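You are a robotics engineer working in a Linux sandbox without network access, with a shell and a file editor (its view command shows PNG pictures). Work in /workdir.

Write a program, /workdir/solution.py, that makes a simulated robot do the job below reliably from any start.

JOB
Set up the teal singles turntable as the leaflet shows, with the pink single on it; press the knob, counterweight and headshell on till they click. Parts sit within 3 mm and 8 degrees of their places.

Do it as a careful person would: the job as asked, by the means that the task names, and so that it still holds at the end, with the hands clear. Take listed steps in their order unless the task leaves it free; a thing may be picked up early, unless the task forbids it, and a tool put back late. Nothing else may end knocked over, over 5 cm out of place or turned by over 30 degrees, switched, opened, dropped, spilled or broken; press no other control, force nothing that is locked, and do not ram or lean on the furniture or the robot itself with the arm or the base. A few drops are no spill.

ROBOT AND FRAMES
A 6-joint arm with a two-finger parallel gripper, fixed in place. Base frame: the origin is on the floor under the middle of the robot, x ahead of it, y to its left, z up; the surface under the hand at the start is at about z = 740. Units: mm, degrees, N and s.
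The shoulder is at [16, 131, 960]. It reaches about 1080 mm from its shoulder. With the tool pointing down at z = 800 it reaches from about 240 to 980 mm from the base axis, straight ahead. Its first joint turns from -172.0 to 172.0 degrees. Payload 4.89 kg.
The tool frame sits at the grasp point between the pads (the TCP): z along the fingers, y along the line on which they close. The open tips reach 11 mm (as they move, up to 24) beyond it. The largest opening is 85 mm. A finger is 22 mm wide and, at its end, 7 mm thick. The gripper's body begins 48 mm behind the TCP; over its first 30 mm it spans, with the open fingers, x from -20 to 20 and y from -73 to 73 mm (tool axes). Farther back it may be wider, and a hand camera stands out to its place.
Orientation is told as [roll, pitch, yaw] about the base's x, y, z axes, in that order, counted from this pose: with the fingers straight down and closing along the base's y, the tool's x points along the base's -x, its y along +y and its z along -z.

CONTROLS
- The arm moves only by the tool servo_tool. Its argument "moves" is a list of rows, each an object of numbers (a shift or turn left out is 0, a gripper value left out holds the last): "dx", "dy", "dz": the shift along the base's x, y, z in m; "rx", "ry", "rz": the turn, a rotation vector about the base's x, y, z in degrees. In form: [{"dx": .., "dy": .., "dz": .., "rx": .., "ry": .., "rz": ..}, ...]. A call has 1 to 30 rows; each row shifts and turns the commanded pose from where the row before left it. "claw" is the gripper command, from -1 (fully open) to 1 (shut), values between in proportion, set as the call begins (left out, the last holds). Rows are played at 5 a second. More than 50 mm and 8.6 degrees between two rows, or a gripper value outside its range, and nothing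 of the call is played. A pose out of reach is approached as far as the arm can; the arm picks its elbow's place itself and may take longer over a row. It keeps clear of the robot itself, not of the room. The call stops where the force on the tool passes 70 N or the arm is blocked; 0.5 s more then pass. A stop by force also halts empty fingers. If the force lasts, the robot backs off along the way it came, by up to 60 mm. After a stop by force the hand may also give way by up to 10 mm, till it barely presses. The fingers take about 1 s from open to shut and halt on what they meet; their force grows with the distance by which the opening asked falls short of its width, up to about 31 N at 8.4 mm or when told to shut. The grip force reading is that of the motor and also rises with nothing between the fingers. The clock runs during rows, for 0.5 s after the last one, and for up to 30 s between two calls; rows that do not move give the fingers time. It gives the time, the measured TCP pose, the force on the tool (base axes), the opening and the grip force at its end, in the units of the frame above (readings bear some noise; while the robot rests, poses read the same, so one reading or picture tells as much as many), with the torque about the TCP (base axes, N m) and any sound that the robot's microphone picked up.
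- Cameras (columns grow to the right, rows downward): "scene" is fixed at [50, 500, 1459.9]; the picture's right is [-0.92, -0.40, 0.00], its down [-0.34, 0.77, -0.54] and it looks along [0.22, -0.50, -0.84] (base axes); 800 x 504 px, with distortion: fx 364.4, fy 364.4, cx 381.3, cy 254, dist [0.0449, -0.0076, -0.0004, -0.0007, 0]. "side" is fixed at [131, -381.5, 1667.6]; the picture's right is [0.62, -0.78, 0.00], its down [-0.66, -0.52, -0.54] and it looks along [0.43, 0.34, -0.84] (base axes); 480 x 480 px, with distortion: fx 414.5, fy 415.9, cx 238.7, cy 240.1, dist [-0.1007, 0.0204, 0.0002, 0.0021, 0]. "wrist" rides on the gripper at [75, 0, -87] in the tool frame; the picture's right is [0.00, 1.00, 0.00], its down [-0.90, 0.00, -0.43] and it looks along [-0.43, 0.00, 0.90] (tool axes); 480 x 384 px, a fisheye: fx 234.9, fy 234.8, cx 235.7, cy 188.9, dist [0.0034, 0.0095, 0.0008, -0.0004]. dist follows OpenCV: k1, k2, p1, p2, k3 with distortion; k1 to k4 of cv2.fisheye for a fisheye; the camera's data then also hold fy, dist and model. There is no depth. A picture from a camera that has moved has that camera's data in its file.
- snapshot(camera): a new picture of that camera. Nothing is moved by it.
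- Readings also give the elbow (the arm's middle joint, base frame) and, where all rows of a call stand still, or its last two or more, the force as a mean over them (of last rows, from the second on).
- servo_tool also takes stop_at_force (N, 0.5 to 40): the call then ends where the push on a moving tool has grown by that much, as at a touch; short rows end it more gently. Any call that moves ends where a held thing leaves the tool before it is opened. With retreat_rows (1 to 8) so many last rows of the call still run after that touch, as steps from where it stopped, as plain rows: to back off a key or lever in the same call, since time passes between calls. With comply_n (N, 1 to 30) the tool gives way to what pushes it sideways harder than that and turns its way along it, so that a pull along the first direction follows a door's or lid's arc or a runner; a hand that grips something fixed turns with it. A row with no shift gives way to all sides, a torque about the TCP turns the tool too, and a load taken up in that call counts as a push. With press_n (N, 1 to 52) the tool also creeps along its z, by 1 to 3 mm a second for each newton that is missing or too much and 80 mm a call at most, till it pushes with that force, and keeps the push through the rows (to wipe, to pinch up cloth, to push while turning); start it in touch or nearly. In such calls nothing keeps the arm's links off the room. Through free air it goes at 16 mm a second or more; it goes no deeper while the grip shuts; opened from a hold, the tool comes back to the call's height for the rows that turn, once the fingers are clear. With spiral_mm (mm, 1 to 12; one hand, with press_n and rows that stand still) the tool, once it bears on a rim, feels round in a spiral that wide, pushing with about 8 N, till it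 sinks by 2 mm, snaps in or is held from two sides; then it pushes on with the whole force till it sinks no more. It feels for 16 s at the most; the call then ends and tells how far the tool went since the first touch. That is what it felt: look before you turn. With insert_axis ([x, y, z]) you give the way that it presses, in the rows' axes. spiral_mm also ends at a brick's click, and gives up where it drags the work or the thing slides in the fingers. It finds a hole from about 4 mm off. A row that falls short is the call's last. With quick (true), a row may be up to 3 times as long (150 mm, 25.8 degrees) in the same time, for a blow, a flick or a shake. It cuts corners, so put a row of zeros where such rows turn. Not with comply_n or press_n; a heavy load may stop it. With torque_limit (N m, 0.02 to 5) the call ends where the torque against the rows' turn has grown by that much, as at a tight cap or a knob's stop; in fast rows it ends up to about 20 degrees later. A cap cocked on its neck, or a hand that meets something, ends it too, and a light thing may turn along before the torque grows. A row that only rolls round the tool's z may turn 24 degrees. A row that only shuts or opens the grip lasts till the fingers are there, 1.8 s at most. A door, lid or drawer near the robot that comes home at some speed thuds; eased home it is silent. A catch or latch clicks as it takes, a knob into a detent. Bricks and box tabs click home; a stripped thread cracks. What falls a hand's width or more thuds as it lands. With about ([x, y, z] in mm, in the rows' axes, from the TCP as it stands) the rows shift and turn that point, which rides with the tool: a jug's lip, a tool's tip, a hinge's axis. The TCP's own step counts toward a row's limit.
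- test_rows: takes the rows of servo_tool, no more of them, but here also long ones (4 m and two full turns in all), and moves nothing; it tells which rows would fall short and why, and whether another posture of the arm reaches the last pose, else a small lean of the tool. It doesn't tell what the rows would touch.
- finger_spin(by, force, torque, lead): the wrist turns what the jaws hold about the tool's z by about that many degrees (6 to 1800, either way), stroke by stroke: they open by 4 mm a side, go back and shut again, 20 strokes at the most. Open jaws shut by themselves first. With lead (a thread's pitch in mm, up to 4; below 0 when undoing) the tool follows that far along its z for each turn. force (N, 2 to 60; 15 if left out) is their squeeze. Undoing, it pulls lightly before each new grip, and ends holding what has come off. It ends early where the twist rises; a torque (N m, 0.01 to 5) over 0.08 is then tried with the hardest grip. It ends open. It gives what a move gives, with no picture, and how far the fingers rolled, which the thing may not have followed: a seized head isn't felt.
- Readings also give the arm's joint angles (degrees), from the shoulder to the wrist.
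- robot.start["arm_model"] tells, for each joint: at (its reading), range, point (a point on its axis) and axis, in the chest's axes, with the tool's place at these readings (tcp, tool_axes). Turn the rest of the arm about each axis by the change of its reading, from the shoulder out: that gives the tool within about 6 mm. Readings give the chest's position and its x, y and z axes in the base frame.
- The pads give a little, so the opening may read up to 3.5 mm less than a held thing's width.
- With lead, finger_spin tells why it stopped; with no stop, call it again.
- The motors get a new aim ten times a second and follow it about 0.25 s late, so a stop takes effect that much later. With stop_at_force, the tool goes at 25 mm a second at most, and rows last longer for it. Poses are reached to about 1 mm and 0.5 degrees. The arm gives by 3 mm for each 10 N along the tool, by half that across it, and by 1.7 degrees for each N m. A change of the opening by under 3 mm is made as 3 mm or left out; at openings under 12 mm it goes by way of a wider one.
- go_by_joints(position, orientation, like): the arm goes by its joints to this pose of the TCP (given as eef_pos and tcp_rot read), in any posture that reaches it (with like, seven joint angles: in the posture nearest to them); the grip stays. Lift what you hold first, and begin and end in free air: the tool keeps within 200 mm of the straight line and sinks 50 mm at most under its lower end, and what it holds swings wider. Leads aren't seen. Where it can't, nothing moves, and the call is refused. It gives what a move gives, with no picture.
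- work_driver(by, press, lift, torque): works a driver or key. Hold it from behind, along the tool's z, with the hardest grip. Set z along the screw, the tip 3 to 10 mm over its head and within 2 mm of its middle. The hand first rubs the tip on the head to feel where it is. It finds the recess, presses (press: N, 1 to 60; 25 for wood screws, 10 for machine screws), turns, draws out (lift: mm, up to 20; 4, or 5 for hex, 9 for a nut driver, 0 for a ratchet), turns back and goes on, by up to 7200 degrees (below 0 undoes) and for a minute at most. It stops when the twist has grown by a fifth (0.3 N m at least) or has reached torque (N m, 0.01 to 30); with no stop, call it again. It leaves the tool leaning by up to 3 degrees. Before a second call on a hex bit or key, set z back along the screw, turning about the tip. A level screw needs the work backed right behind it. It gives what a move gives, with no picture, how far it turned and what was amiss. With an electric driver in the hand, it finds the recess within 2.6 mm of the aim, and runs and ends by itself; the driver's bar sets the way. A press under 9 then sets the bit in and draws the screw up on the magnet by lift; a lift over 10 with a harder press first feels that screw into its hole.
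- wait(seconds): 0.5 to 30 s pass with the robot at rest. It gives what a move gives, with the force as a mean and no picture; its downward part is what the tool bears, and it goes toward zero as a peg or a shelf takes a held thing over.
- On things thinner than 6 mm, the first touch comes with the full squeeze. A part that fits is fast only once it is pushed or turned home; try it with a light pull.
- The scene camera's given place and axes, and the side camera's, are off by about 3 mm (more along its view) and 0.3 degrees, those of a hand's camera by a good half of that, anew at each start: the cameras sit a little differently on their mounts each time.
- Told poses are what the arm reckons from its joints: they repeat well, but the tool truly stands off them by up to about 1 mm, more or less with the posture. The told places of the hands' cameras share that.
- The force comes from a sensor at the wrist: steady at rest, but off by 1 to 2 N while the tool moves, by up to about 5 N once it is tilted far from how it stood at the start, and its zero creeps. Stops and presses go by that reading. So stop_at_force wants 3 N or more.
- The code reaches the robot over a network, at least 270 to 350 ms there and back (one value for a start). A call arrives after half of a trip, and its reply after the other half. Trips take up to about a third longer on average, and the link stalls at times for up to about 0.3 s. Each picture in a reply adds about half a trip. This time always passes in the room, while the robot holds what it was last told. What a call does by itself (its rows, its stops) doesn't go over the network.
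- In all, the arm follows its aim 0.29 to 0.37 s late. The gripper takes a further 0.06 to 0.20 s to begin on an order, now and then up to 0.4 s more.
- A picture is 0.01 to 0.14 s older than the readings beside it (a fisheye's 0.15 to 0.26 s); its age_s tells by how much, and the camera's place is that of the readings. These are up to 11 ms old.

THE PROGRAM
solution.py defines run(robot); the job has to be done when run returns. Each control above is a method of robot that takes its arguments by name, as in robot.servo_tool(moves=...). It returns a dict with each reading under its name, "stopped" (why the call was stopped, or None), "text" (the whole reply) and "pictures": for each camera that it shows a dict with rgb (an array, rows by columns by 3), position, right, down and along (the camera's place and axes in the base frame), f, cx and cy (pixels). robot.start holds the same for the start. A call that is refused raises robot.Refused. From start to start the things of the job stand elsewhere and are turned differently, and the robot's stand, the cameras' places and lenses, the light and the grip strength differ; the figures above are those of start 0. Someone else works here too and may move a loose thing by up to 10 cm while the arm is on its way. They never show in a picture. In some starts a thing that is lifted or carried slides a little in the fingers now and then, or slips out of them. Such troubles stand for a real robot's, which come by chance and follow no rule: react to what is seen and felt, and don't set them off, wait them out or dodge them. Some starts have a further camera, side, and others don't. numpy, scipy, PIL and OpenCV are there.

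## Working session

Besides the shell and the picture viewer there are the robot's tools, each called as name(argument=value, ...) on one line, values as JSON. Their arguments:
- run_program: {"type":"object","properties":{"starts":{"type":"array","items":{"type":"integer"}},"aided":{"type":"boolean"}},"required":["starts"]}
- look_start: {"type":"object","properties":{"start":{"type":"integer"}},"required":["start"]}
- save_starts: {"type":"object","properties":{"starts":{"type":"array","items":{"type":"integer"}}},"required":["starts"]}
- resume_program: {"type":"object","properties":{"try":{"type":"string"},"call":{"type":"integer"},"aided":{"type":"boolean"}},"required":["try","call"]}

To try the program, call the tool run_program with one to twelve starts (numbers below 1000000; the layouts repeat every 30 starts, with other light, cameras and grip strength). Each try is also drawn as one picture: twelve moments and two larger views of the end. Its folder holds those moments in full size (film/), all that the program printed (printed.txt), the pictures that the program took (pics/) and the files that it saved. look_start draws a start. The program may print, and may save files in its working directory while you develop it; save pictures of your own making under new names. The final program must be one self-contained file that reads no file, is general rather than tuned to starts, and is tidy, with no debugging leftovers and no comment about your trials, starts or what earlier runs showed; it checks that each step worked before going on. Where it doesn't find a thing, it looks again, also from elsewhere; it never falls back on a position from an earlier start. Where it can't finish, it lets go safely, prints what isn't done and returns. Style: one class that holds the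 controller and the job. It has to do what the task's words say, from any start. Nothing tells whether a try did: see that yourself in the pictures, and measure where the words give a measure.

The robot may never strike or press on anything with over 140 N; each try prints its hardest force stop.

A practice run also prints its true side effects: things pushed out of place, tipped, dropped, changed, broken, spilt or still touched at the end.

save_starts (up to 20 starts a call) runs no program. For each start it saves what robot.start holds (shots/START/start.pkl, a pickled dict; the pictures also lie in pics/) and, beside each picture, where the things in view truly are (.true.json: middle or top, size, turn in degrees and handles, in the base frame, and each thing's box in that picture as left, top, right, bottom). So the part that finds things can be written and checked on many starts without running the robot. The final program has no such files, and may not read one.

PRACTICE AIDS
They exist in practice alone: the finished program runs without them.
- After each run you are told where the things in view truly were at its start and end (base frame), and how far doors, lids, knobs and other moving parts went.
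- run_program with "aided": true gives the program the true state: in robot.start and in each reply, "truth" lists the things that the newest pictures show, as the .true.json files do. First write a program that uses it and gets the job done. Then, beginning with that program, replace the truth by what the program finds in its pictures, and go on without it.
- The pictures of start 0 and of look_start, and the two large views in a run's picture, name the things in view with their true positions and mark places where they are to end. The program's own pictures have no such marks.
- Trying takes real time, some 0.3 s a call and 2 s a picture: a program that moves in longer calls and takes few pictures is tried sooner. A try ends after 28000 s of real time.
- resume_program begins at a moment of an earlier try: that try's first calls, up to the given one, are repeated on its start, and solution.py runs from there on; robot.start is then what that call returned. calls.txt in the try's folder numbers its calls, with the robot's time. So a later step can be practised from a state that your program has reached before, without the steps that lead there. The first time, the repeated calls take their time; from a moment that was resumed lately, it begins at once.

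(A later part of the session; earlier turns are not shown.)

```bash
cd /workdir && cat src/b_models.py && sed -n 1,60p src/a_geom.py
```

```text
# ---------------------------------------------------------------- the things of the job

TABLE_Z, BOARD_Z, DECK_Z, PLATTER_Z = 740.0, 750.0, 790.0, 809.6
SPINDLE, WHEEL_PIN, KNOB_SHAFT, POST, REST = (-40, 0), (-40, 55), (58, -86), (95, 50), (95, -30)
TUBE_Z = 31.5
ON_TUBE = dict(at=(0, -TUBE_Z), frame=ALONG_Y)

FITTINGS = [rod(10, 0, 0.6, SPINDLE, 'gold'), rod(3.9, 0, 0.65, SPINDLE, 'black'), rod(2.25, 0, 8.6, (-40, 36.5), 'gold'),
            rod(2.8, 0, 8.5, WHEEL_PIN), rod(2.9, 0, 9.2, KNOB_SHAFT),
            rod(12.8, 0, 11, POST, 'black'), rod(5, 11, 34, POST), rod(3.7, 0, 33, REST, 'black'),
            *[block(x, (-33, -27), z, 'black', drawn=False)
              for x, z in (((86, 104), (33, 37)), ((84, 89), (37, 48)), ((101, 106), (37, 48)))]]

MODELS = {
    'deck': model(*FITTINGS),
    'board': model(
        block((-170, 170), (-420, 420), (-10, 0), 'felt'),
        *[block(*span, 'wood', drawn=False) for span in (
            ((-105, -65), (335, 375), (0, 28)), ((-78, -58), (-329, -321), (0, 28)),
            ((-141, -136), (-214, -196), (0, 2.5)), ((-120, -115), (-214, -196), (0, 2.5)))],
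        *[rod(*size, 'wood', drawn=False) for size in (
            (36, 0, 45, (62, -300)), (17.5, 45, 50, (62, -300)), (4, 0, 16, (-68, -245)))], heart=(0, 0, 0), radius=250),
    'base': model(block((-140, 140), (-110, 110), (-40, 0), 'teal'), *FITTINGS, heart=(0, 0, 0), radius=110),
    'hub': model(rod(24.7, 0, 9, tone='gold'), rod(3.4, 9, 30, tone='steel'), rod(3.4, 30, 32.5, top=1.5),
                 rod(4, -22, 0, tone='steel'), rod(2.6, -23.4, -22, top=4), symmetric=True),
    'wheel': model(rod(15, 0.2, 9.8, tone='black'), rod(11.2, 0.15, 9.85, tone='gold'), rod(3.3, 0.1, 9.9),
                   symmetric=True, radius=12, telling=['gold']),
    'platter': model(rod(75, 0, 16, tone='black'), rod(75.05, 0.5, 15, tone='steel', drawn=False),
                     rod(61.1, 15, 16.05, tone='steel'), rod(3.5, 15, 16.1, tone='black'),
                     rod(15.7, 15, 16.1, (43, 0)), rod(15.7, 15, 16.1, (-43, 0)), telling=['black', 'steel']),
    'adapter': model(rod(18.7, 0, 8, tone='orange'), rod(18.7, 8, 13.1, tone='orange', top=14),
                     rod(3.4, -0.05, 13.15), symmetric=True),
    'knob': model(rod(10.8, 0.1, 15.9, tone='cream'), rod(3.5, 0.05, 1, tone='shade'), symmetric=True),
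    'tonearm': model(rod(10.5, 0, 39.7, tone='black'), rod(6, 10, 20, tone='black', **ON_TUBE),
                     rod(3.8, 20, 40.4, tone='steel', **ON_TUBE), rod(3.7, -104, -10, tone='steel', **ON_TUBE),
                     block((-5.2, 5.2), (-115.6, -104), (TUBE_Z - 5.2, TUBE_Z + 5.1), 'black')),
    'headshell': model(block((-7.9, 7.9), (-35.7, -8), (1, 3.9), 'black'),
                       block((-7.7, 7.7), (-33.3, -9.2), (-11.7, 1), 'red'),
                       block((-5.9, 5.9), (-8, 0), (-4.8, 4.6), 'black'),
                       block((-2.5, 2.5), (0, 7), (-2.3, 2.7), 'steel'),
                       heart=(0, -18, -3), radius=11, telling=['black', 'red']),
    'weight': model(rod(12.8, -9, 9, tone='steel'), rod(5.7, -9.05, 9.05), symmetric=True),
    'single': model(rod(87.5, 0, 2, tone='pink'), rod(44.8, -0.05, 2.05, tone='cream'), rod(19, -0.1, 2.1),
                    symmetric=True, telling=['pink', 'cream']),
}
LEAFLET = block((0, 400), (-420, 420), (-20, 320), frame=shift(186, 0, -10) @ turn(Y, 29.5))
CLUTTER = block((-10, 400), (560, 1000), (-10, 140))
TABLE = block((150, 1500), (-1200, 1500), (TABLE_Z - 100, TABLE_Z))


# ---------------------------------------------------------------- the hand and the arm

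DOWN = pose(np.diag([-1.0, 1, -1]))
HAND_CAMERA = shift(75.2, 0, -88.1) @ turn(Y, -25.5) @ turn(Z, 90)


def tip_reach(gap):
    """How far the finger tips stand beyond the TCP at an opening."""
    return float(np.sqrt(57.5 ** 2 - (gap / 2 - 5.7) ** 2) - 33)


def finger_solids(gap):
    tip, y = tip_reach(gap), gap / 2
    solids = []
    for side in (np.eye(4), turn(Z, 180)):
        solids += [block((-11, 11), (y, y + 7.5), (tip - 38, tip), frame=side),
                   block((-8, 8), (y + 7, y + 13), (tip - 38, tip - 14), frame=side),
                   block((-14, 14), (y + 1, y + 15), (tip - 52, tip - 36), frame=side)]
        for width, a, b in ((12, (y + 12, tip - 47), (y + 25.5, tip - 52)),
                            (12, (y + 25.5, tip - 51), (56.5 + gap * 0.07, -63.5 - gap * 0.27)),
                            (19.5, (y + 7.5, tip - 44.5), (13.2, -77.5))):
            run = np.array([0, b[0] - a[0], b[1] - a[1]])
            solids.append(block((-width, width), (-6, 6), (-5, np.linalg.norm(run) + 5),
                                frame=side @ shift(0, *a) @ swing(Z, run)))
    return solids


PALM = [block((-32, 32), (-38, 38), (-100, -62)), rod(44, -190, -95), block((-62, -38), (-20, 20), (-135, -92)),
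        block((-17, 17), (-17, 17), (-28, 2), frame=HAND_CAMERA), block((40, 80), (-8, 8), (-135, -100))]


@lru_cache(None)
def hand(gap):
    """The hand at an opening (whole mm): its solids, points all over it, and the outermost of these."""
    solids = finger_solids(gap)
    points = [s.rim for s in solids[:2] + solids[6:8]]
    points += [solid_skin(s, 5 if i % 6 == 0 else 9)[:, :3] for i, s in enumerate(solids)]
    points += [s.rim[::-3] for s in solids + PALM] + [solid_skin(s, 20)[:, :3] for s in PALM]
    points = np.vstack(points)
    _, keep = np.unique(np.round(points / np.where(points[:, 2:] > -10, 2.5, 9)), axis=0, return_index=True)
    ways = np.array([(x, y, z) for x in (-3, -1, 1, 3) for y in (-3, -1, 1, 3) for z in (0.2, 2, 30)])
    return SimpleNamespace(solids=solids + PALM[:2], points=points[keep],
                           corners=points[np.unique((points @ ways.T).argmax(0))])


SHOULDER = np.array([60.0, 0, 960])
UPPER_ARM, FOREARM, SIDESTEP, WRIST, TOOL = 425.0, 392.0, 134.0, 100.0, 242.0
JOINT_RANGE = np.array([[-168, 168], [-93, 110], [3, 162], [-62, 269], [-140, 140], [-171, 171]])


def arm_pose(joints):
    """The tool's pose at six joint angles, and the centres of the wrist's housings."""
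    q1, q2, q3, q4, q5, q6 = np.radians(joints)
    out, left = np.array([np.cos(q1), np.sin(q1), 0]), np.array([-np.sin(q1), np.cos(q1), 0])
    elbow = SHOULDER + UPPER_ARM * (np.sin(q2) * out + np.cos(q2) * Z)
    wrist = elbow + FOREARM * (np.sin(q2 + q3) * out + np.cos(q2 + q3) * Z)
    link = np.cos(q2 + q3 - q4) * out - np.sin(q2 + q3 - q4) * Z
    z = np.cos(q5) * left + np.sin(q5) * np.cross(left, link)
    x = -np.cos(q6) * link - np.sin(q6) * np.cross(z, link)
    knuckle = wrist + SIDESTEP * left + WRIST * link
    housings = np.array([wrist, wrist + SIDESTEP / 2 * left, wrist + SIDESTEP * left, knuckle, knuckle - 20 * z])
    return pose(np.c_[x, np.cross(z, x), z], knuckle + TOOL * z), housings


def arm_joints(T, wrist=1, slack=0):
    """Joint angles for a tool pose with the wrist bent the usual way (1) or flipped (-1).

    None if the pose is out of reach, or more than slack degrees into the margin kept at the joints' ends.
    """
    x, z = T[:3, 0], T[:3, 2]
    knuckle = T[:3, 3] - TOOL * z - SHOULDER
    if np.hypot(*knuckle[:2]) < 260 - 2 * slack:
        return None
    q1 = np.arctan2(knuckle[1], knuckle[0]) - np.arcsin(SIDESTEP / np.hypot(*knuckle[:2]))
    out, left = np.array([np.cos(q1), np.sin(q1), 0]), np.array([-np.sin(q1), np.cos(q1), 0])
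    link = wrist * unit(np.cross(z, left))
    ahead, up = (knuckle - WRIST * link) @ np.c_[out, Z]
    cosine = (ahead ** 2 + up ** 2 - UPPER_ARM ** 2 - FOREARM ** 2) / (2 * UPPER_ARM * FOREARM)
    if abs(cosine) > 1:
        return None
    q3 = np.arccos(cosine)
    q2 = np.arctan2(ahead, up) - np.arctan2(FOREARM * np.sin(q3), UPPER_ARM + FOREARM * cosine)
    joints = np.degrees([q1, q2, q3, q2 + q3 - np.arctan2(-link[2], link @ out),
                         wrist * np.arccos(np.clip(z @ left, -1, 1)), np.arctan2(-x @ np.cross(z, link), -x @ link)])
    joints[3] = wrap(joints[3] - 100) + 100
    within = (joints >= JOINT_RANGE[:, 0] - slack).all() and (joints <= JOINT_RANGE[:, 1] + slack).all()
    return joints if within and abs(joints[4]) > 12 - slack else None


def tool_at(position, yaw=0.0, pitch=0.0):
    """The tool pointing down, leant away from its camera by pitch and then turned by yaw."""
    return shift(position) @ turn(Z, yaw) @ turn(Y, -pitch) @ DOWN
"""Assembles the teal singles turntable from its loose parts, in the leaflet's order.

Every part has a small solid model. The models are fitted to the hand camera's pictures, grips are
planned against them, and each fit is made by feel and then checked by eye. Units: mm, degrees, N.
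"""
from contextlib import suppress
from functools import lru_cache
from itertools import product
from types import SimpleNamespace

import cv2
import numpy as np
from scipy.ndimage import minimum_filter1d
from scipy.spatial.transform import Rotation

X, Y, Z = np.eye(3)


# ---------------------------------------------------------------- poses (4 x 4 matrices)

def unit(v):
    v = np.asarray(v, float)
    return v / np.maximum(np.linalg.norm(v, axis=-1, keepdims=True), 1e-9)


def pose(rotation=np.eye(3), position=(0, 0, 0)):
    T = np.eye(4)
    T[:3, :3], T[:3, 3] = rotation, position
    return T


def shift(*v):
    return pose(position=np.ravel(v))


def turn(axis, degrees):
    return pose(Rotation.from_rotvec(np.asarray(axis, float) * degrees, degrees=True).as_matrix())


def inverse(T):
    return pose(T[:3, :3].T, -T[:3, :3].T @ T[:3, 3])


def apply(T, points):
    return np.asarray(points, float) @ T[:3, :3].T + T[:3, 3]


def apply_each(poses, points):
    return points @ poses[:, :3, :3].transpose(0, 2, 1) + poses[:, None, :3, 3]


def rotation_vector(R):
    return Rotation.from_matrix(R).as_rotvec(degrees=True)


def angle_between(a, b):
    return float(np.degrees(np.arccos(np.clip(unit(a) @ unit(b), -1, 1))))


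def heading(v):
```

```bash
cd /workdir && sed -n 1,400p src/e_job.py
```

```text
# ---------------------------------------------------------------- the job

HEIGHTS = [748, 758, 770, 783, 797, 813, 830]
STILL = {'dx': 0.0}
OPEN = 85
HUB_PINS = 7.4  # the hub's spindle is thinner than this, its shaft thicker
# The offsets with which a part is tried on its host, one after the other.
ASIDE = {'base': [(0, 0, 0)] * 2,
         'tonearm': [(0, 0, 0.4), (0, 0, 1.5), (0, 0, -0.8), (1.2, 0, 0.6), (-1.2, 0, 0.6), (0, 0, 2.7), (0, 0, -2), (0, 0, 0.4)]}


def stiffness_in(R, shifts, turns):
    """The stiffness of a prior whose spreads, in mm and degrees, are given along the axes of R."""
    K = np.zeros((6, 6))
    K[:3, :3], K[3:, 3:] = (R @ np.diag(4 / np.square(spread)) @ R.T for spread in (shifts, turns))
    return K


def convincing(found):
    """Whether several views show a thing and all agree on it."""
    return (found.edges > 0.24 and found.edges + max(found.tones, 0) / 2 > 0.33
            and sum(m.share > 0.25 for m in found.marks) > 1 and all(m.edges > 0.17 for m in found.marks if m.share > 0.5))


class Turntable:
    """The arm's controller and the assembly. A step that goes wrong raises RuntimeError and is tried anew."""

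    def __init__(self, robot):
        self.robot, self.state = robot, robot.start
        self.where, self.fitted = {}, []
        self.mount, self.white = np.eye(4), None
        self.held, self.pinch, self.snapped = None, None, False
        self.failed_grips, self.used_spots = [], []
        self.pictures, self.truth = [], {}  #D

    def log(self, *words):  #D
        print(f"{self.state['t']:.0f}", *words, file=open('log.txt', 'a'))  #D
    #D
    def tell(self, name, found):  #D
        t = self.truth.get(name)  #D
        c = apply(found.T, MODELS[name].middle if name != 'tonearm' else (0, -42, 20.5))  #D
        self.log(f"  {name} p{len(self.pictures)} at {c.round(1)} tilt {angle_between(found.T[:3, 2], Z):.0f} s{found.score:.1f} t{found.tones:.2f} e{found.edges:.2f}",  #D
                 ' '.join(f'{m.share:.1f}/{m.edges:.2f}' for m in found.marks), f"err {(c - t['centre']).round(1)} tt{t['tilt']}" if t else '')  #D
    #D
    def spill(self, legs):  #D
        return legs  #D
    #D
    # ------------------------------------------------------------ moving

    @property
    def tool(self):
        R = Rotation.from_euler('xyz', self.state['tcp_rot'], degrees=True).as_matrix()
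        return pose(R @ DOWN[:3, :3], self.state['eef_pos'])

    @property
    def wrist(self):
        return 1 if self.state['joint angles'][5] > 0 else -1

    def call(self, control, **arguments):
        """Runs one of the robot's controls, keeps its readings, and notices a click or a part that is lost."""
        try:
            self.state = {**self.state, **getattr(self.robot, control)(**arguments)}
        except self.robot.Refused as refusal:
            raise RuntimeError(f'{control} was refused: {refusal}') from refusal
        for words in self.state['text'].splitlines():  #D
            if 'heard' in words or 'out of reach' in words or self.state['stopped'] and 'changed by as much' not in words and 'stopped' in words: self.log('   ', words[:150], self.state['finger_gap'])  #D
        for t in self.state.get('truth', []):  #D
            self.truth[next((n for n in ('base', *SEATS)[::-1] if n in t['name'].replace('singles turntable', 'base').replace('tonearm counter', '')), t['name'])] = t  #D
        self.snapped |= 'heard: snap' in self.state['text']
        if self.held and (self.state['finger_gap'] < 1 or 'left the tool' in str(self.state['stopped'])):
            name = self.forget_hold()
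            self.log('lost at', self.where[name][:3, 3].round())  #D
            self.where[name] = settled(MODELS[name], self.where[name], pack(self.placed(name)))
            raise RuntimeError(f'the {name} slipped out of the fingers')

    def placed(self, *left_out):
        """The solids in the room, as (pose, solid) pairs."""
        things = [(T, s) for name, T in self.where.items() if name not in left_out for s in MODELS[name].bulk]
        return things + self.surroundings()

    def surroundings(self):
        return [(self.where['board'], s) for s in (LEAFLET, CLUTTER) if 'board' in self.where] + [(np.eye(4), TABLE)]

    def servo(self, legs, step=47.0, **options):
        """Plays legs of tool poses with a pause after each; returns why the arm stopped, if it did."""
        rows, at = [], self.tool
        for leg in legs:
            for goal in leg:
                length, angle = apart(at, goal)
                count = int(max(length / step, angle / 8.4)) + 1
                row = np.r_[(goal - at)[:3, 3] / 1000, rotation_vector(goal[:3, :3] @ at[:3, :3].T)] / count
                rows += [dict(zip(('dx', 'dy', 'dz', 'rx', 'ry', 'rz'), row.tolist()))] * count
                at = goal
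            rows.append(STILL)
        for done in range(0, len(rows), 30):
            self.call('servo_tool', moves=rows[done:done + 30], **options)
            if self.state['stopped'] or 'out of reach' in self.state['text']:
                break
        return self.state['stopped']

    def move(self, *legs, **options):
        stopped = self.servo(legs, **options)
        if stopped:
            raise RuntimeError(f'the arm {stopped}')

    def feel(self, goal, force=6):
        """Creeps towards a pose; returns whether a touch ended that."""
        return bool(self.servo([[goal]], step=1.3, stop_at_force=force))

    def press(self, way, force, **options):
        self.call('servo_tool', moves=[STILL] * 3, press_n=force, insert_axis=way.tolist(), **options)

    def settle(self, goal):
        for _ in range(3):
            if max(apart(self.tool, goal)) > 0.4:
                self.move([goal])

    def rise(self, by):
        self.move([raised(self.tool, self.tool[2, 3] + by, self.wrist)], step=15)

    def travel(self, goal):
        """Goes to a pose through free air; a part in the hand is carried low and slowly."""
        points = hand(round(self.state['finger_gap'])).points
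        if self.held:
            points = np.vstack([points, apply(self.held.T, MODELS[self.held.name].hull)])
        legs = route(pack(self.placed()), self.tool, goal, points, self.wrist, low=bool(self.held))
        if legs is None:
            raise RuntimeError('there is no free way')
        if self.held: legs = self.spill(legs)  #D
        self.move(*legs, step=12 if self.held else 47)
        if max(apart(self.tool, goal)) > 6:
            raise RuntimeError('the arm fell short')

    def bend_wrist(self, goal, wrist):
        """Where the wrist has to bend the other way for a goal, changes the posture high above it."""
        if wrist != self.wrist:
            self.servo([[raised(self.tool, 1000, self.wrist)]], step=12 if self.held else 47)
            if self.tool[2, 3] < 940:
                raise RuntimeError('the arm could not rise')
            goal = raised(goal, 1030, wrist)
            rpy = Rotation.from_matrix(goal[:3, :3] @ DOWN[:3, :3]).as_euler('xyz', degrees=True)
            self.call('go_by_joints', position=goal[:3, 3].tolist(), orientation=rpy.tolist(),
                      like=np.insert(arm_joints(goal, wrist, slack=8), 2, 0).tolist())
            if self.state['stopped'] or wrist != self.wrist:
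                raise RuntimeError('the arm could not change its posture')

    def fingers(self, opening):
        self.call('servo_tool', moves=[STILL], claw=float(np.clip(1 - 2 * opening / OPEN, -1, 1)))

    # ------------------------------------------------------------ looking

    def picture(self):
        self.call('snapshot', camera='wrist')
        self.pictures.append(dict(tool=self.tool, gap=self.state['finger_gap'], where=dict(self.where), mount=self.mount, white=self.white, fitted=list(self.fitted), held=self.held and (self.held.name, self.held.T), hold=self.held and dict(vars(self.held)), truth=dict(self.truth)))  #D
        return self.state['pictures']['wrist']

    def look(self):
        return make_view(self.picture(), self.mount, self.white, self.tool, self.state['finger_gap'])

    def look_from(self, poses):
        views = []
        for T in sorted(poses, key=lambda T: T[1, 3] * np.sign(np.mean(poses, 0)[1, 3] - self.tool[1, 3])):
            self.bend_wrist(T, 1)
            self.travel(T)
            views.append(self.look())
        return views

    def look_around(self, name, target, yaws, near):
        world, others = pack(self.placed()), pack(self.placed(name))
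        poses = [viewpoint(world, others, target, heading(target) + yaw, near) for yaw in yaws]
        return self.look_from([T for T in poses if T is not None])

    def look_over(self, nearer=0):
        """Pictures of the whole board and the table before it."""
        x, y = self.where['board'][:2, 3]
        camera = apply(tool_at((0, 0, 0), 0, 5), HAND_CAMERA[:3, 3])
        return self.look_from([tool_at((max(x - 220 - nearer, 400), y + along, 1060) - camera, 0, 5)
                               for along in (-480, -240, 0, 240, 480)])

    def look_behind(self):
        """Pictures from the sides of the board's far half, where the base and the single hide things."""
        world, nothing = pack(self.placed()), pack([])
        targets = apply(self.where['board'], [(70, along, 0) for along in (-380, -190, 0, 190, 380)])
        poses = [viewpoint(world, nothing, target, heading(target) + yaw, 260) for target in targets for yaw in (-80, 80)]
        return self.look_from([T for T in poses if T is not None])

    def scenes(self, name, views):
        return [scene_for(name, view, self.where) for view in views]

    def note(self, name, T):
        """Takes down a thing's new pose. What is fitted on it goes along, and the counterweight keeps its ends."""
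        if name == 'weight':
            before = self.where[name][:3, 2] if name in self.where else -self.where['board'][:3, 1]
            T = T @ turn(X, 180) if T[:3, 2] @ before < 0 else T
        for part in self.fitted:
            if SEATS[part].host == name:
                self.note(part, T @ inverse(self.where[name]) @ self.where[part])
        self.where[name] = T

    def in_the_open(self, name, T):
        """Whether a pose lies outside the surroundings; what seems to be in the leaflet is a picture on it."""
        return distance(pack(self.surroundings()), apply(T, MODELS[name].middle))[0] > 0

    def candidates(self, name, scenes, centre, half):
        """The finds of a thing in a region of the table, the likeliest first."""
        shape, world = MODELS[name], pack(self.placed(name))
        places = spots(shape, scenes, centre, half, [DECK_Z] if name == 'base' else HEIGHTS, pack(self.surroundings()),
                       4 if shape.radius < 50 else 3)

        def merit(found):
            score = found.score if at_rest(name, found.T, world) else min(found.score, found.score / 3)
            return self.in_the_open(name, found.T), score
        return sorted(seek(name, scenes, places), key=merit, reverse=True)

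    def search(self, name, views, along=530):
        """The likeliest finds of a thing in the views of the whole board, up to so far along it from its middle."""
        self.tell(name, (finds := self.candidates(name, self.scenes(name, views), self.where['board'][:2, 3] - (20, 0), (350, along)))[0]); return finds  #D
        return self.candidates(name, self.scenes(name, views), self.where['board'][:2, 3] - (20, 0), (350, along))

    def find_board(self):
        for x, y in ((610, 0), (560, 150), (560, -150)):
            self.travel(tool_at((x, y, 1150), 0, 15))
            picture = self.picture()
            self.white = table_colour(picture['rgb'])
            view = make_view(picture, self.mount, self.white, self.tool, self.state['finger_gap'])
            found = find_board(view)
            self.tell('board', found)  #D
            if found.edges > 0.22 and found.tones > -0.2:
                self.where['board'] = found.T
                self.white = self.white * felt_cast(view, found.T)
                return
        raise RuntimeError('the board is not in sight')

    def calibrate(self, things, views):
        """Corrects the camera's mount on level things, each given as name, model, height and views."""
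        starts = [shift(0, 0, z - self.where[name][2, 3]) @ self.where[name] for name, _, z, _ in things]
        starts = [about(T[:3, 3], swing(T[:3, 2], Z)) @ T for T in starts]
        self.mount, poses = calibrate([(MODELS[shape], T, self.scenes(name, seen))
                                       for (name, shape, _, seen), T in zip(things, starts)], self.mount)
        self.where.update((thing[0], T) for thing, T in zip(things, poses))
        for view in views:
            view.T = view.told @ self.mount
        self.log('mount', self.mount[:3, 3].round(2), rotation_vector(self.mount[:3, :3]).round(2))  #D

    def fit_level(self, name, views):
        T = self.where[name]
        self.note(name, fit(MODELS[name], T, self.scenes(name, views), WIDE, (T, LEVEL)))

    def look_at_base(self):
        return self.look_around('base', apply(self.where['base'], (30, 10, 5)), (-90, -30, 30, 90), 190)

    def spot(self, names, views):
        """Takes down the likeliest pose of each thing; returns those that the views leave in doubt."""
        doubtful = []
        for name in names:
            found = self.search(name, views)[0]
            self.note(name, found.T)
            if not convincing(found):
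                doubtful.append(name)
        return doubtful

    def survey(self):
        """Finds the board, the base and all parts, and learns how the camera sits on the hand."""
        self.where, self.mount = {}, np.eye(4)
        self.find_board()
        wide = self.look_over()
        doubtful = self.spot(('base', 'single', 'platter'), wide)
        large = [('single', 'single', 795.0), ('platter', 'platter', BOARD_Z)]
        large = [thing for thing in large if thing[0] not in doubtful and abs(self.where[thing[0]][2, 3] - thing[2]) < 7]
        self.calibrate([(*thing, wide) for thing in [('board', 'board', BOARD_Z), ('base', 'base', DECK_Z)] + large], wide)
        doubtful += self.spot(('adapter', 'hub', 'tonearm', 'wheel', 'headshell', 'knob', 'weight'), wide)
        close = self.look_at_base()
        self.fit_level('base', close)
        self.calibrate([('base', 'deck', DECK_Z, close)] + [(*thing, wide + close) for thing in large], wide + close)
        self.fit_level('board', wide)
        self.confirm_base(close)
        self.log('doubtful', doubtful)  #D
        for name in SEATS:
            if name in doubtful:
                with suppress(RuntimeError):
                    self.locate(name)

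    def survey_again(self):
        """Brings the poses of the base and of the loose parts up to date."""
        wide = self.look_over()
        for name in ['base'] + [part for part in SEATS if part not in self.fitted]:
            scenes, shape, T = self.scenes(name, wide), MODELS[name], self.where[name]
            if judged(shape, fit(shape, T, scenes, prior=(T, stiffness_in(np.eye(3), (1, 1, 1), (1, 1, 1)))), scenes).edges < 0.22:
                found = self.search(name, wide)[0]
                self.note(name, found.T if found.edges > 0.17 and found.score > 0.8 else T)
        close = self.look_at_base()
        self.fit_level('base', close)
        self.confirm_base(close)

    def recognise(self, name, views):
        """The best pose of a part in close views, with a leaning towards the pose that is expected."""
        if self.sits(name):
            self.confirm_base(views)
        scenes, shape, T = self.scenes(name, views), MODELS[name], self.where[name]
        expected = told_apart(name, judged(shape, fit(shape, T, scenes, WIDE[2:]), scenes), scenes)
        if convincing(expected) and self.sits(name, expected.T):
            return expected
        best = self.candidates(name, scenes, apply(T, shape.heart)[:2], (120, 120))[0]
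        return expected if expected.score > best.score - 0.03 else told_apart(name, best, scenes)

    def guesses(self, name):
        """Where a part may be: its last known pose, then what new looks over the whole table suggest."""
        yield self.where[name]
        for look, along in ((self.look_over, 530), (self.look_behind, 530), (lambda: self.look_over(80), 650)):
            finds = self.search(name, look(), along)
            yield from (found.T for found in finds[:3] if found is finds[0] or found.score > 0.2)

    def locate(self, name):
        """Finds a part's exact pose; where it isn't seen, looks again from other sides and over the whole table."""
        shape, last_seen = MODELS[name], self.where[name]
        for guess in self.guesses(name):
            self.note(name, guess)
            for aside in (0, 25, -25):
                target = apply(self.where[name], shape.middle)
                views = self.look_around(name, target, np.array([-65, 0, 65]) + aside, 135 + shape.size / 4)
                if len(views) < 2:
                    continue
                found = self.recognise(name, views)
                self.tell(name, found)  #D
                if found.edges < 0.17 or not self.in_the_open(name, found.T):
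                    break
                self.note(name, found.T)
                if convincing(found) and np.linalg.norm(apply(found.T, shape.middle) - target) < 35:
                    return
            self.note(name, last_seen)
        raise RuntimeError(f'the {name} was not found')

    def refit(self, name, views, shifts=(1.5, 1.5, 0.2), turns=(0.1, 0.1, 1)):
        """A thing's pose refined within about these spreads, with its support."""
        scenes, T = self.scenes(name, views), self.where[name]
        found = judged(MODELS[name], fit(MODELS[name], T, scenes, NARROW, (T, stiffness_in(np.eye(3), shifts, turns))), scenes)
        self.log(f'  refit {name} p{len(self.pictures)} by {(found.T - T)[:3, 3].round(1)} {rotation_vector(found.T[:3, :3] @ T[:3, :3].T).round(1)} t{found.tones:.2f} e{found.edges:.2f} sh{found.marks[0].share:.2f}')  #D
        return found

    def confirm(self, name):
        """Checks that a part is still where it was seen; returns the small shift by which it lies off."""
        found, middle = self.refit(name, [self.look()]), MODELS[name].middle
        if found.marks[0].share > 0.3 and found.edges + min(found.tones, 0.2) / 4 < 0.17:
            raise RuntimeError(f'the {name} has moved')
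        return shift(apply(found.T, middle) - apply(self.where[name], middle))

    def confirm_base(self, views):
        """Checks that the turntable is still where it was, and refines its pose."""
        T = self.where['base']
        parts = [reframed(inverse(T) @ self.where[name], s) for name in self.fitted for s in MODELS[name].solids]
        shape = model(reframed(np.eye(4), MODELS['base'].solids[0], drawn=False), *FITTINGS, *parts)
        loose = {name: P for name, P in self.where.items() if name not in self.fitted}
        scenes = [scene_for('base', view, loose) for view in views]
        refined = fit(shape, T, scenes, NARROW, (T, stiffness_in(np.eye(3), (1, 1, 0.2), (0.1, 0.1, 0.3))))
        marks = np.concatenate([np.zeros(0)] + [edge_marks(shape, refined, scene) for scene in scenes])
        self.log(f'  confirm base p{len(self.pictures)} by {(refined - T)[:3, 3].round(1)} {rotation_vector(refined[:3, :3] @ T[:3, :3].T).round(1)} e{marks.sum()/max(len(marks),1):.2f} n{len(marks)}')  #D
        if len(marks) > 15 and marks.mean() < (0.31 if len(views) > 1 else 0.25):
            raise RuntimeError('the base has moved')
        self.note('base', refined)

    def check_hold(self, view):
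        """Sees how the held part sits between the fingers; returns whether it has slid."""
        name, tool = self.held.name, self.tool
        shape, scenes = MODELS[name], [scene_for(name, view, self.where, held=True)]

        def fitted(T, shifts, turns, reaches=NARROW):
            return judged(shape, fit(shape, T, scenes, reaches, (T, stiffness_in(tool[:3, :3], shifts, turns))), scenes)

        firm = fitted(tool @ self.held.T, (1.5, 0.4, 0.7), (0.6, 2, 0.6))
        pads = (0, 0, tip_reach(self.held.width) - 8)
        slides = [shift(x, 0, z) @ about(pads, turn(Y, lean)) for x, z, lean in product((-5, 0, 5), (-4, 0, 4, 8), (-12, 0, 12))]
        loose = max((fitted(tool @ slide @ self.held.T, (5, 0.4, 5), (0.6, 10, 0.6), (6, 4, 3, 2, 2, 1.5)) for slide in slides),
                    key=lambda found: found.score)
        for tag, found in (('hold', firm), ('loose', loose)):  #D
            H = inverse(tool) @ found.T  #D
            self.log(f'  {tag} {name} p{len(self.pictures)} by {(apply(H, shape.middle) - apply(self.held.T, shape.middle)).round(1)} {rotation_vector(H[:3, :3] @ self.held.T[:3, :3].T).round(1)} s{found.score:.2f} t{found.tones:.2f} e{found.edges:.2f} sh{found.marks[0].share:.2f}',  #D
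                     f"err {((apply(found.T, shape.middle if name != 'tonearm' else (0, -42, 20.5)) - self.truth[name]['centre']) @ tool[:3, :3]).round(1)} tt{self.truth[name]['tilt']}" if name in self.truth else '')  #D
        before, after = (to_pixels(view, apply(found.T, shape.hull))[0] for found in (firm, loose))
        slid = (loose.edges > firm.edges + 0.08 and loose.score > firm.score + 0.15
                and np.linalg.norm(after - before, axis=1).mean() > 1.5)
        if slid: self.log('  slid')  #D
        last_try = self.held.misses == len(ASIDE[SEATS[name].host]) - 1
        self.held.T = inverse(tool) @ (loose if slid or last_try else firm).T
        return slid

    # ------------------------------------------------------------ handling

    def seat_pose(self, name):
        return self.where[SEATS[name].host] @ SEATS[name].T

    def goals(self, name):
        """The poses in which a held part may be let go. The single, held by its hole, is let go above the adapter."""
        return shift(0, 0, 18 if name == 'single' else 0) @ self.seat_pose(name) @ alike(name)

    def way_out(self, name):
        """The step that takes a part from its seat to free air."""
        return -self.where[SEATS[name].host][:3, :3] @ SEATS[name].way * (SEATS[name].length + 18)
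```

```bash
cd /workdir && sed -n 400,790p src/e_job.py
```

```text
    def sits(self, name, T=None, within=(2.3, 5)):
        """Whether a part, where it is or else at T, is on its seat."""
        T = self.where[name] if T is None else T
        return all(np.less(differ(MODELS[name], T, nearest_alike(name, self.seat_pose(name), T)), within))

    def free_spot(self, name, T):
        return roomy_spot(name, T, self.where['board'], self.placed(name), self.used_spots)

    def plan_rest(self, name, T, plan):
        """Lets plan(goals) lay a part at a roomy spot, in the best attitude it can and headed to suit the next grip."""
        placed, spot = self.placed(name), self.free_spot(name, T)
        better = [(self.goals(name), self.way_out(name))]
        on_end = ON_END if name == 'headshell' and T[2, 2] < -0.5 else []
        for attitude in RESTS[name][:1] + on_end + RESTS[name][1:] + [pose(T[:3, :3])]:
            headings = rests(name, attitude, spot)
            anyhow = plan(np.vstack(headings))
            if anyhow is not None:
                handy = [poses for poses in headings if any(plan_grip(name, poses[0], placed, *aim) for aim in better)]
                best = plan(np.vstack(handy)) if handy else None
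                return anyhow if best is None else best
            better.append((np.vstack(headings), 25 * Z))
        return None

    def withdraw(self, opening):
        """Opens the fingers and draws them back."""
        self.fingers(opening)
        self.move([self.tool @ shift(0, 0, -30)], step=15)
        self.rise(25)
        self.fingers(OPEN)

    def take_hold(self, name, T, width, release, give=4.5):
        """Shuts the fingers on a part that lies at T in the tool's frame, and checks by their gap that they have it."""
        self.fingers(width - 5 if width == SINGLE_WIDTH else 0)
        self.log(f"  gap {self.state['finger_gap']} for {width} force {self.state['wrist_force']}")  #D
        if not max(width - give, 1) < self.state['finger_gap'] < width + 3:
            raise RuntimeError(f'the {name} is not between the fingers')
        if name == 'hub' and width < 10 and (self.state['finger_gap'] > HUB_PINS) != (width > HUB_PINS):
            T = T @ twins(name)[0]
            self.log('  flip the hub')  #D
        del self.where[name]
        self.held = SimpleNamespace(name=name, T=T, width=width, release=release, misses=0)

    def forget_hold(self):
        held, self.held = self.held, None
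        self.where[held.name] = self.tool @ held.T
        return held.name

    def let_go(self):
        opening = self.held.release
        self.forget_hold()
        self.withdraw(opening)

    def choose_grip(self, name):
        """A grip that suits a part's seat, or else one that can lay it down another way; None if there is neither.

        A grip that has failed before is the last resort.
        """
        T, placed = self.where[name], self.placed(name)

        def plan(failed):
            return (plan_grip(name, T, placed, self.goals(name), self.way_out(name), failed)
                    or self.plan_rest(name, T, lambda goals: plan_grip(name, T, placed, goals, 25 * Z, failed)))
        return plan(self.failed_grips) or (plan([]) if self.failed_grips else None)

    def pick(self, name, plan):
        """Takes a part as planned and lifts it clear."""
        if plan is None:
            raise RuntimeError(f'no grip suits the {name}')
        self.log(f'plan {name} {plan.cost:.1f} w{plan.width} tilt', round(angle_between((plan.start @ plan.grip)[:3, 2], -Z)))  #D
        engaged = self.sits(name, within=(SEATS[name].length, 15))
        tool = plan.start @ plan.grip
        self.travel(tool @ shift(0, 0, -45))
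        try:
            self.fingers(plan.opening)
            tool = self.confirm(name) @ tool
            self.move([tool @ shift(0, 0, -24)])
            self.move([tool], step=3, stop_at_force=8)
            self.settle(tool)
            if name == 'single' and self.feel(tool @ shift(0, 0, 6), 3):
                self.move([self.tool @ shift(0, 0, -1)])
            deeper = (inverse(tool) @ self.tool)[2, 3] if name == 'single' else 0
            self.take_hold(name, shift(0, 0, -deeper) @ inverse(plan.grip), plan.width, plan.release, plan.give)
        except RuntimeError:
            self.failed_grips.append(tool)
            self.withdraw(plan.opening)
            raise
        if engaged:
            self.move([shift(self.way_out(name)) @ self.tool], step=3, stop_at_force=12)
        world, points = pack(self.placed()), apply(self.tool @ self.held.T, MODELS[name].hull)
        self.rise(next((by for by in (18, 25, 32) if distance(world, points + by * Z).min() > 12), 40))

    def put_down(self):
        """Lays the held part down at a free spot; where its grip suits no way of lying, as it is."""
        name, shape, T = self.held.name, MODELS[self.held.name], self.tool @ self.held.T
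        goal = self.plan_rest(name, T, lambda goals: plan_place(self.held, self.placed(), goals, 25 * Z))
        spare = 70 if goal is None else 0
        if goal is None:
            goal = shift(self.free_spot(name, T) - apply(T, shape.middle) + spare * Z) @ T
        self.used_spots.append(apply(goal, shape.middle))
        self.log('put down', name, goal[:3, 3].round(), goal[:3, 2].round(2))  #D
        tool = goal @ inverse(self.held.T)
        self.travel(shift(25 * Z) @ tool)
        self.feel(shift(-(spare + 2) * Z) @ tool, 4)
        self.let_go()

    def present(self):
        """Brings the held part before its seat and checks both by eye; returns the pose that the part is to take."""
        name = self.held.name
        for _ in range(3):
            goal = plan_place(self.held, self.placed(), self.goals(name), self.way_out(name))
            if goal is None:
                return None
            self.travel(shift(self.way_out(name)) @ goal @ inverse(self.held.T))
            view = self.look()
            slid = self.check_hold(view)
            self.where[name] = self.tool @ self.held.T
            try:
                self.confirm_base([view])
                if SEATS[name].host != 'base':
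                    self.note(SEATS[name].host, self.refit(SEATS[name].host, [view]).T)
            finally:
                del self.where[name]
            if not slid:
                break
        return nearest_alike(name, self.goals(name)[0], goal)

    def insert(self, goal):
        """Pushes the held part onto its seat; returns whether it can be let go there, and else backs it off."""
        name, place, out = self.held.name, SEATS[self.held.name], self.way_out(self.held.name)
        aside = self.where[place.host][:3, :3] @ ASIDE[place.host][self.held.misses]
        home, way = shift(aside) @ goal @ inverse(self.held.T), -unit(out)

        def entered():
            self.log(f"  short {(home - self.tool)[:3, 3] @ way:.1f} off {(self.tool - home)[:3, 3].round(1)}", self.state['wrist_force'])  #D
            short = (home - self.tool)[:3, 3]
            return place.length - short @ way if np.linalg.norm(np.cross(short, way)) < 4.5 else 0

        self.settle(shift(-(place.length + 4) * way) @ home)
        self.snapped = False
        self.feel(shift(1.5 * way) @ home)
        if place.host == 'base':
            if entered() < 3 and not self.snapped:
                self.press(way, 8, spiral_mm=4)
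                self.log('  spiral')  #D
            for force in (8, 12, 16, 20) if place.clicks else ():
                if not self.snapped and 3 < entered() < place.length + 3:
                    self.press(way, force)
        elif entered() > 1 and not self.snapped:
            self.feel(shift(min(3, 7 + entered() - place.length) * way) @ home, 7)
        if self.snapped or place.host == 'base' and entered() > 3:
            return True
        if name == 'weight' and entered() > place.length - 8:
            self.held.T = self.held.T @ turn(X, 180)
            self.log('  flip the weight')  #D
        else:
            self.held.misses += 1
            self.log('  missed')  #D
        self.move([shift(out) @ home], step=3, stop_at_force=8)
        return False

    def deliver(self):
        """Fits the held part; where that doesn't work with this grip, lays it down to be taken anew."""
        name = self.held.name
        for _ in ASIDE[SEATS[name].host]:
            goal = self.present()
            if goal is None:
                break
            if self.insert(goal):
                if SEATS[name].clicks and self.snapped:
                    self.fitted.append(name)
                self.let_go()
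                self.where[name] = nearest_alike(name, self.seat_pose(name), goal)
                return
        self.put_down()

    def press_knob(self):
        """Presses the knob down on its shaft with the shut finger tips."""
        top = apply(self.seat_pose('knob'), (0, 0, 16 + tip_reach(0)))
        world = pack(self.placed('knob'))
        tool = min((tool_at(top, yaw) for yaw in range(-150, 180, 30)), key=lambda T: stand_cost(world, T, 0, 0, [25 * Z]))
        self.travel(shift(25 * Z) @ tool)
        self.fingers(0)
        self.snapped = False
        self.feel(tool)
        for force in (12, 18, 24, 30):
            if not self.snapped:
                self.press(-Z, force)
        if self.snapped:
            self.fitted.append('knob')
        self.rise(35)
        self.fingers(OPEN)

    def pinch_single(self, stance):
        """Takes the single off its stand by the edge."""
        middle = apply(self.where['single'], MODELS['single'].middle)
        tool, lifted = (level_tool(middle + up * Z, stance.yaw, pitch, stance.roll) for up, pitch in ((0, stance.pitch), (30, 0)))
        before = drawn_back(tool)
        self.fingers(PINCH_OPENING)
        self.bend_wrist(before, stance.wrist)
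        self.travel(raised(before, before[2, 3] + 50, stance.wrist))
        self.confirm('single')
        try:
            self.move([before], step=15)
            self.settle(before)
            self.move([tool], step=3, stop_at_force=6)
            self.settle(tool)
            self.take_hold('single', inverse(lifted) @ shift(middle + 30 * Z - MODELS['single'].middle), 2, PINCH_OPENING)
        except RuntimeError:
            self.fingers(PINCH_OPENING)
            self.move([before], step=10)
            raise
        self.move([lifted], step=4)
        self.look()  #D

    def lay_single(self):
        """Lowers the pinched single and lets it slide down; on the turntable the adapter's cone guides its hole."""
        stance = self.pinch.place
        tool = level_tool(self.pinch.centre, stance.yaw, stance.pitch, stance.roll)
        above = shift((20 + 2.7 * stance.pitch) * Z) @ tool
        self.bend_wrist(above, stance.wrist)
        self.travel(above)
        self.look()  #D
        self.settle(above)
        self.servo([[tool]], step=2, stop_at_force=8)
        self.log(f"  gap {self.state['finger_gap']} force {self.state['wrist_force']} off {(self.tool - tool)[:3, 3].round(1)}")  #D
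        self.forget_hold()
        self.where['single'], self.pinch = self.pinch.goal, None
        self.fingers(PINCH_OPENING)
        self.move([drawn_back(self.tool)], step=10)
        self.rise(70)
        self.fingers(OPEN)

    def nudge_single(self):
        """Pushes the single's low edge towards the spindle till its hole drops over the adapter."""
        T, seat = self.where['single'], self.seat_pose('single')
        off = (T - seat)[:3, 3] * (1, 1, 0)
        out = unit(off + 40 * T[:3, 2] * (1, 1, 0))
        reach = np.linalg.norm(off) + 10
        world = pack(self.placed('single'))
        tools = [tool_at(seat[:3, 3] + (87 + half) * out + (tip_reach(0) - 8) * Z, heading(out) + yaw)
                 for yaw, half in ((0, 11), (90, 7.5), (180, 11), (270, 7.5))]
        costs = [stand_cost(world, tool, 0, 0, [reach * out, reach * out + 45 * Z]) for tool in tools]
        if min(costs) == np.inf:
            raise RuntimeError('there is no room beside the single')
        tool = tools[np.argmin(costs)]
        self.log('nudge', reach - 10, out.round(2))  #D
        self.fingers(0)
        self.travel(shift(reach * out + 45 * Z) @ tool)
        self.move([shift(reach * out) @ tool], step=3, stop_at_force=5)
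        self.feel(tool, 4)
        self.move([shift(6 * out) @ self.tool])
        self.rise(60)
        self.fingers(OPEN)
        self.where['single'] = seat

    def carry_single(self, goal, above):
        """Takes the single by its edge and lets it go so far above a goal; returns False if it can't be taken so."""
        T = self.where['single']
        self.pinch = plan_pinch(T, self.placed('single'), goal, above) if angle_between(T[:3, 2], Z) < 4 else None
        if self.pinch is None:
            return False
        self.log('plan single', [(s.yaw, s.pitch, s.wrist, s.roll) for s in (self.pinch.pick, self.pinch.place)])  #D
        self.pinch_single(self.pinch.pick)
        self.lay_single()
        return True

    def make_room(self, name):
        """Lifts a part out of a corner where no grip suits it, or else lays the nearest loose part aside."""
        middle = apply(self.where[name], MODELS[name].middle)
        self.used_spots.append(middle)
        plan = plan_grab(name, self.where[name], self.placed(name), self.failed_grips)
        gaps = {other: distance(MODELS[other].body, apply(inverse(self.where[other]), middle))[0]
                for other in SEATS if other not in self.fitted + [name]}
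        self.log('make room', plan and plan.width, gaps)  #D
        if plan is None and min(gaps.values(), default=np.inf) < 70:
            name = min(gaps, key=gaps.get)
            self.locate(name)
            if name == 'single' and self.carry_single(shift(self.free_spot(name, self.where[name])), 30):
                return
            plan = self.choose_grip(name)
        self.pick(name, plan)
        self.put_down()

    def handle_single(self):
        """The single is nudged where it hangs on the adapter, pinched on its stand, and else taken by hole and edge."""
        seat = self.seat_pose('single')
        if np.linalg.norm(self.where['single'][:3, 3] - apply(seat, OVER_CONE * Z)) < 30:
            return self.nudge_single()
        if self.carry_single(seat, OVER_CONE):
            return
        self.log('annulus')  #D
        self.pick('single', self.choose_grip('single'))
        goal = self.present()
        if goal is None:
            return self.put_down()
        self.settle(shift(8 * Z) @ goal @ inverse(self.held.T))
        self.feel(goal @ inverse(self.held.T), 4)
        self.let_go()
        self.where['single'] = self.seat_pose('single')

    # ------------------------------------------------------------ the steps

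    def inspect(self, name):
        """Looks at a part that has clicked home, and at what the push may have shifted."""
        shown = name if SEATS[name].host == 'base' else SEATS[name].host
        views = self.look_around(shown, apply(self.where[shown], MODELS[shown].middle), (-65, 0, 65), 175)
        self.confirm_base(views)
        self.note(shown, self.refit(shown, views, (1, 1, 1), (1, 1, 1)).T)
        self.refit(name, views, (1, 1, 1), (1, 1, 1))  #D
        if not self.sits(shown):
            raise RuntimeError(f'the {shown} is out of its place')

    def install(self, name):
        """Works on a part until it is seen in its place and, if it is one that clicks, was heard to."""
        for _ in range(7):
            if name in self.fitted:
                return self.inspect(name)
            self.locate(name)
            self.log(f'== {name}', (inverse(self.seat_pose(name)) @ self.where[name])[:3, 3].round(1), self.sits(name))  #D
            if self.sits(name) and not SEATS[name].clicks:
                return self.fitted.append(name)
            if self.sits(name) and name == 'knob':
                self.press_knob()
            elif name == 'single':
                self.handle_single()
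            elif plan := self.choose_grip(name):
                self.pick(name, plan)
                self.deliver()
            else:
                self.make_room(name)
        raise RuntimeError(f'the {name} does not go into its place')

    def free_hand(self):
        """Lays down what the hand holds, and lifts it clear and open."""
        self.call('wait', seconds=1.5)
        self.rise(50 if self.tool[2, 3] < 950 else 0)
        if self.held and self.held.name == 'single' and self.pinch:
            self.lay_single()
        elif self.held:
            self.put_down()
        self.fingers(OPEN)

    def persist(self, step, *arguments):
        """Tries a step until it works; after a setback the hand is freed and everything is looked at anew."""
        for attempt in range(9):
            try:
                if attempt:
                    self.free_hand()
                    if step != self.survey:
                        self.survey_again()
                return step(*arguments)
            except RuntimeError as error:
                trouble = str(error)
                self.log('!!', trouble[:150])  #D
        raise RuntimeError(trouble)

    def give_up(self, trouble):
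        """Tells what isn't done, lays down what the hand holds and leaves it open."""
        missing = [name for name in SEATS if name not in self.fitted]
        print(f'Not done: {", ".join(missing) or "the last check"} ({trouble}).')
        for _ in range(3):
            with suppress(RuntimeError):
                return self.free_hand()
        with suppress(RuntimeError):
            self.feel(shift((TABLE_Z - self.tool[2, 3]) * Z) @ self.tool, 4)
            self.withdraw(OPEN)

    def run(self):
        try:
            self.persist(self.survey)
            for name in SEATS:
                self.failed_grips, self.used_spots = [], []
                self.persist(self.install, name)
            self.persist(self.inspect, 'weight')
            self.persist(self.free_hand)
        except RuntimeError as trouble:
            self.give_up(trouble)
        finally:  #D
            import pickle  #D
            pickle.dump(self.pictures, open('log.pkl', 'wb'))  #D


def run(robot):
    Turntable(robot).run()
```

View /workdir/runs/042_start348/film.png

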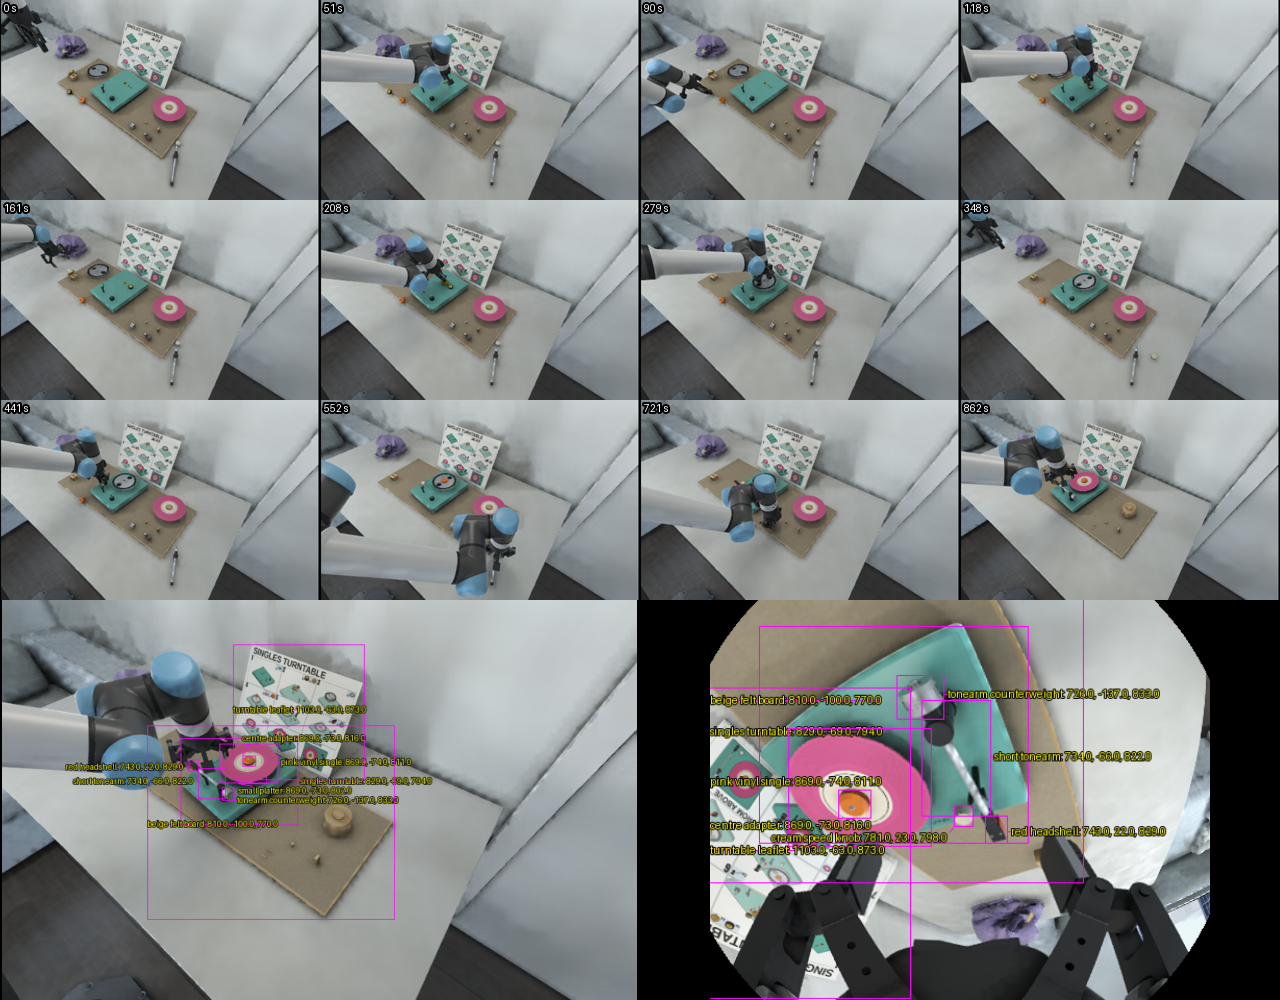

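```bash
cd /workdir && ls runs/042_start348 runs/042_start348/film | head -40; grep -n "out of reach" runs/042_*/log.txt | head; grep -n "plan single\|nudge" runs/042_*/log.txt; tail -12 runs/042_start348/log.txt | cut -c1-200
```

```text
runs/042_start348:
calls.txt
film
film.png
log.pkl
log.txt
pics
printed.txt
solution.py

runs/042_start348/film:
00_0s.png
01_51s.png
02_90s.png
03_118s.png
04_161s.png
05_208s.png
06_279s.png
07_348s.png
08_441s.png
09_552s.png
10_721s.png
11_862s.png
runs/042_start288/log.txt:129:718 plan single [(-40, 14, -1, -90), (40, 21, -1, -90)]
runs/042_start311/log.txt:146:772 plan single [(-10, 14, -1, 90), (-20, 12, -1, 90)]
runs/042_start318/log.txt:131:734 plan single [(-40, 14, -1, -90), (40, 18, -1, -90)]
runs/042_start341/log.txt:128:675 plan single [(-10, 14, -1, 90), (-20, 12, -1, 90)]
runs/042_start348/log.txt:138:767 plan single [(-40, 14, -1, -90), (40, 21, -1, -90)]
runs/042_start371/log.txt:138:773 plan single [(-10, 14, -1, 90), (-20, 12, -1, 90)]
767   single p90 at [ 872.4 -400.3  796.1] tilt 0 s4.0 t0.86 e0.72 1.0/0.79 1.0/0.75 1.0/0.76 
767 == single [-38.2 324.8 -15.4] False
767 plan single [(-40, 14, -1, -90), (40, 21, -1, -90)]
782   refit single p91 by [ 0.2 -2.4  0.1] [-0. -0.  0.] t0.68 e0.54 sh0.85
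796   gap 3.3 for 2 force [2.9, 2.2, 4.3]
822   gap 3.3 force [2.0, -0.7, 5.8] off [ 0.3 -0.5 -1.1]
844   confirm base p96 by [-0.4 -0.6  0.1] [0.  0.  0.1] e0.51 n1874
844   single p96 at [868.9 -74.1 811. ] tilt 0 s3.8 t0.80 e0.74 1.0/0.78 1.0/0.79 1.0/0.80 
844 == single [ 0.5  0.4 -0.6] True
854   confirm base p99 by [ 0.4  0.5 -0.2] [ 0.   0.  -0.1] e0.52 n2346
854   refit tonearm p99 by [ 0.2  0.2 -0.1] [ 0.1 -0.   0.1] t0.20 e0.39 sh0.94
854   refit weight p99 by [-0.2 -0.2  0. ] [-0.1  0.  -0.1] t-0.02 e0.48 sh0.78
```

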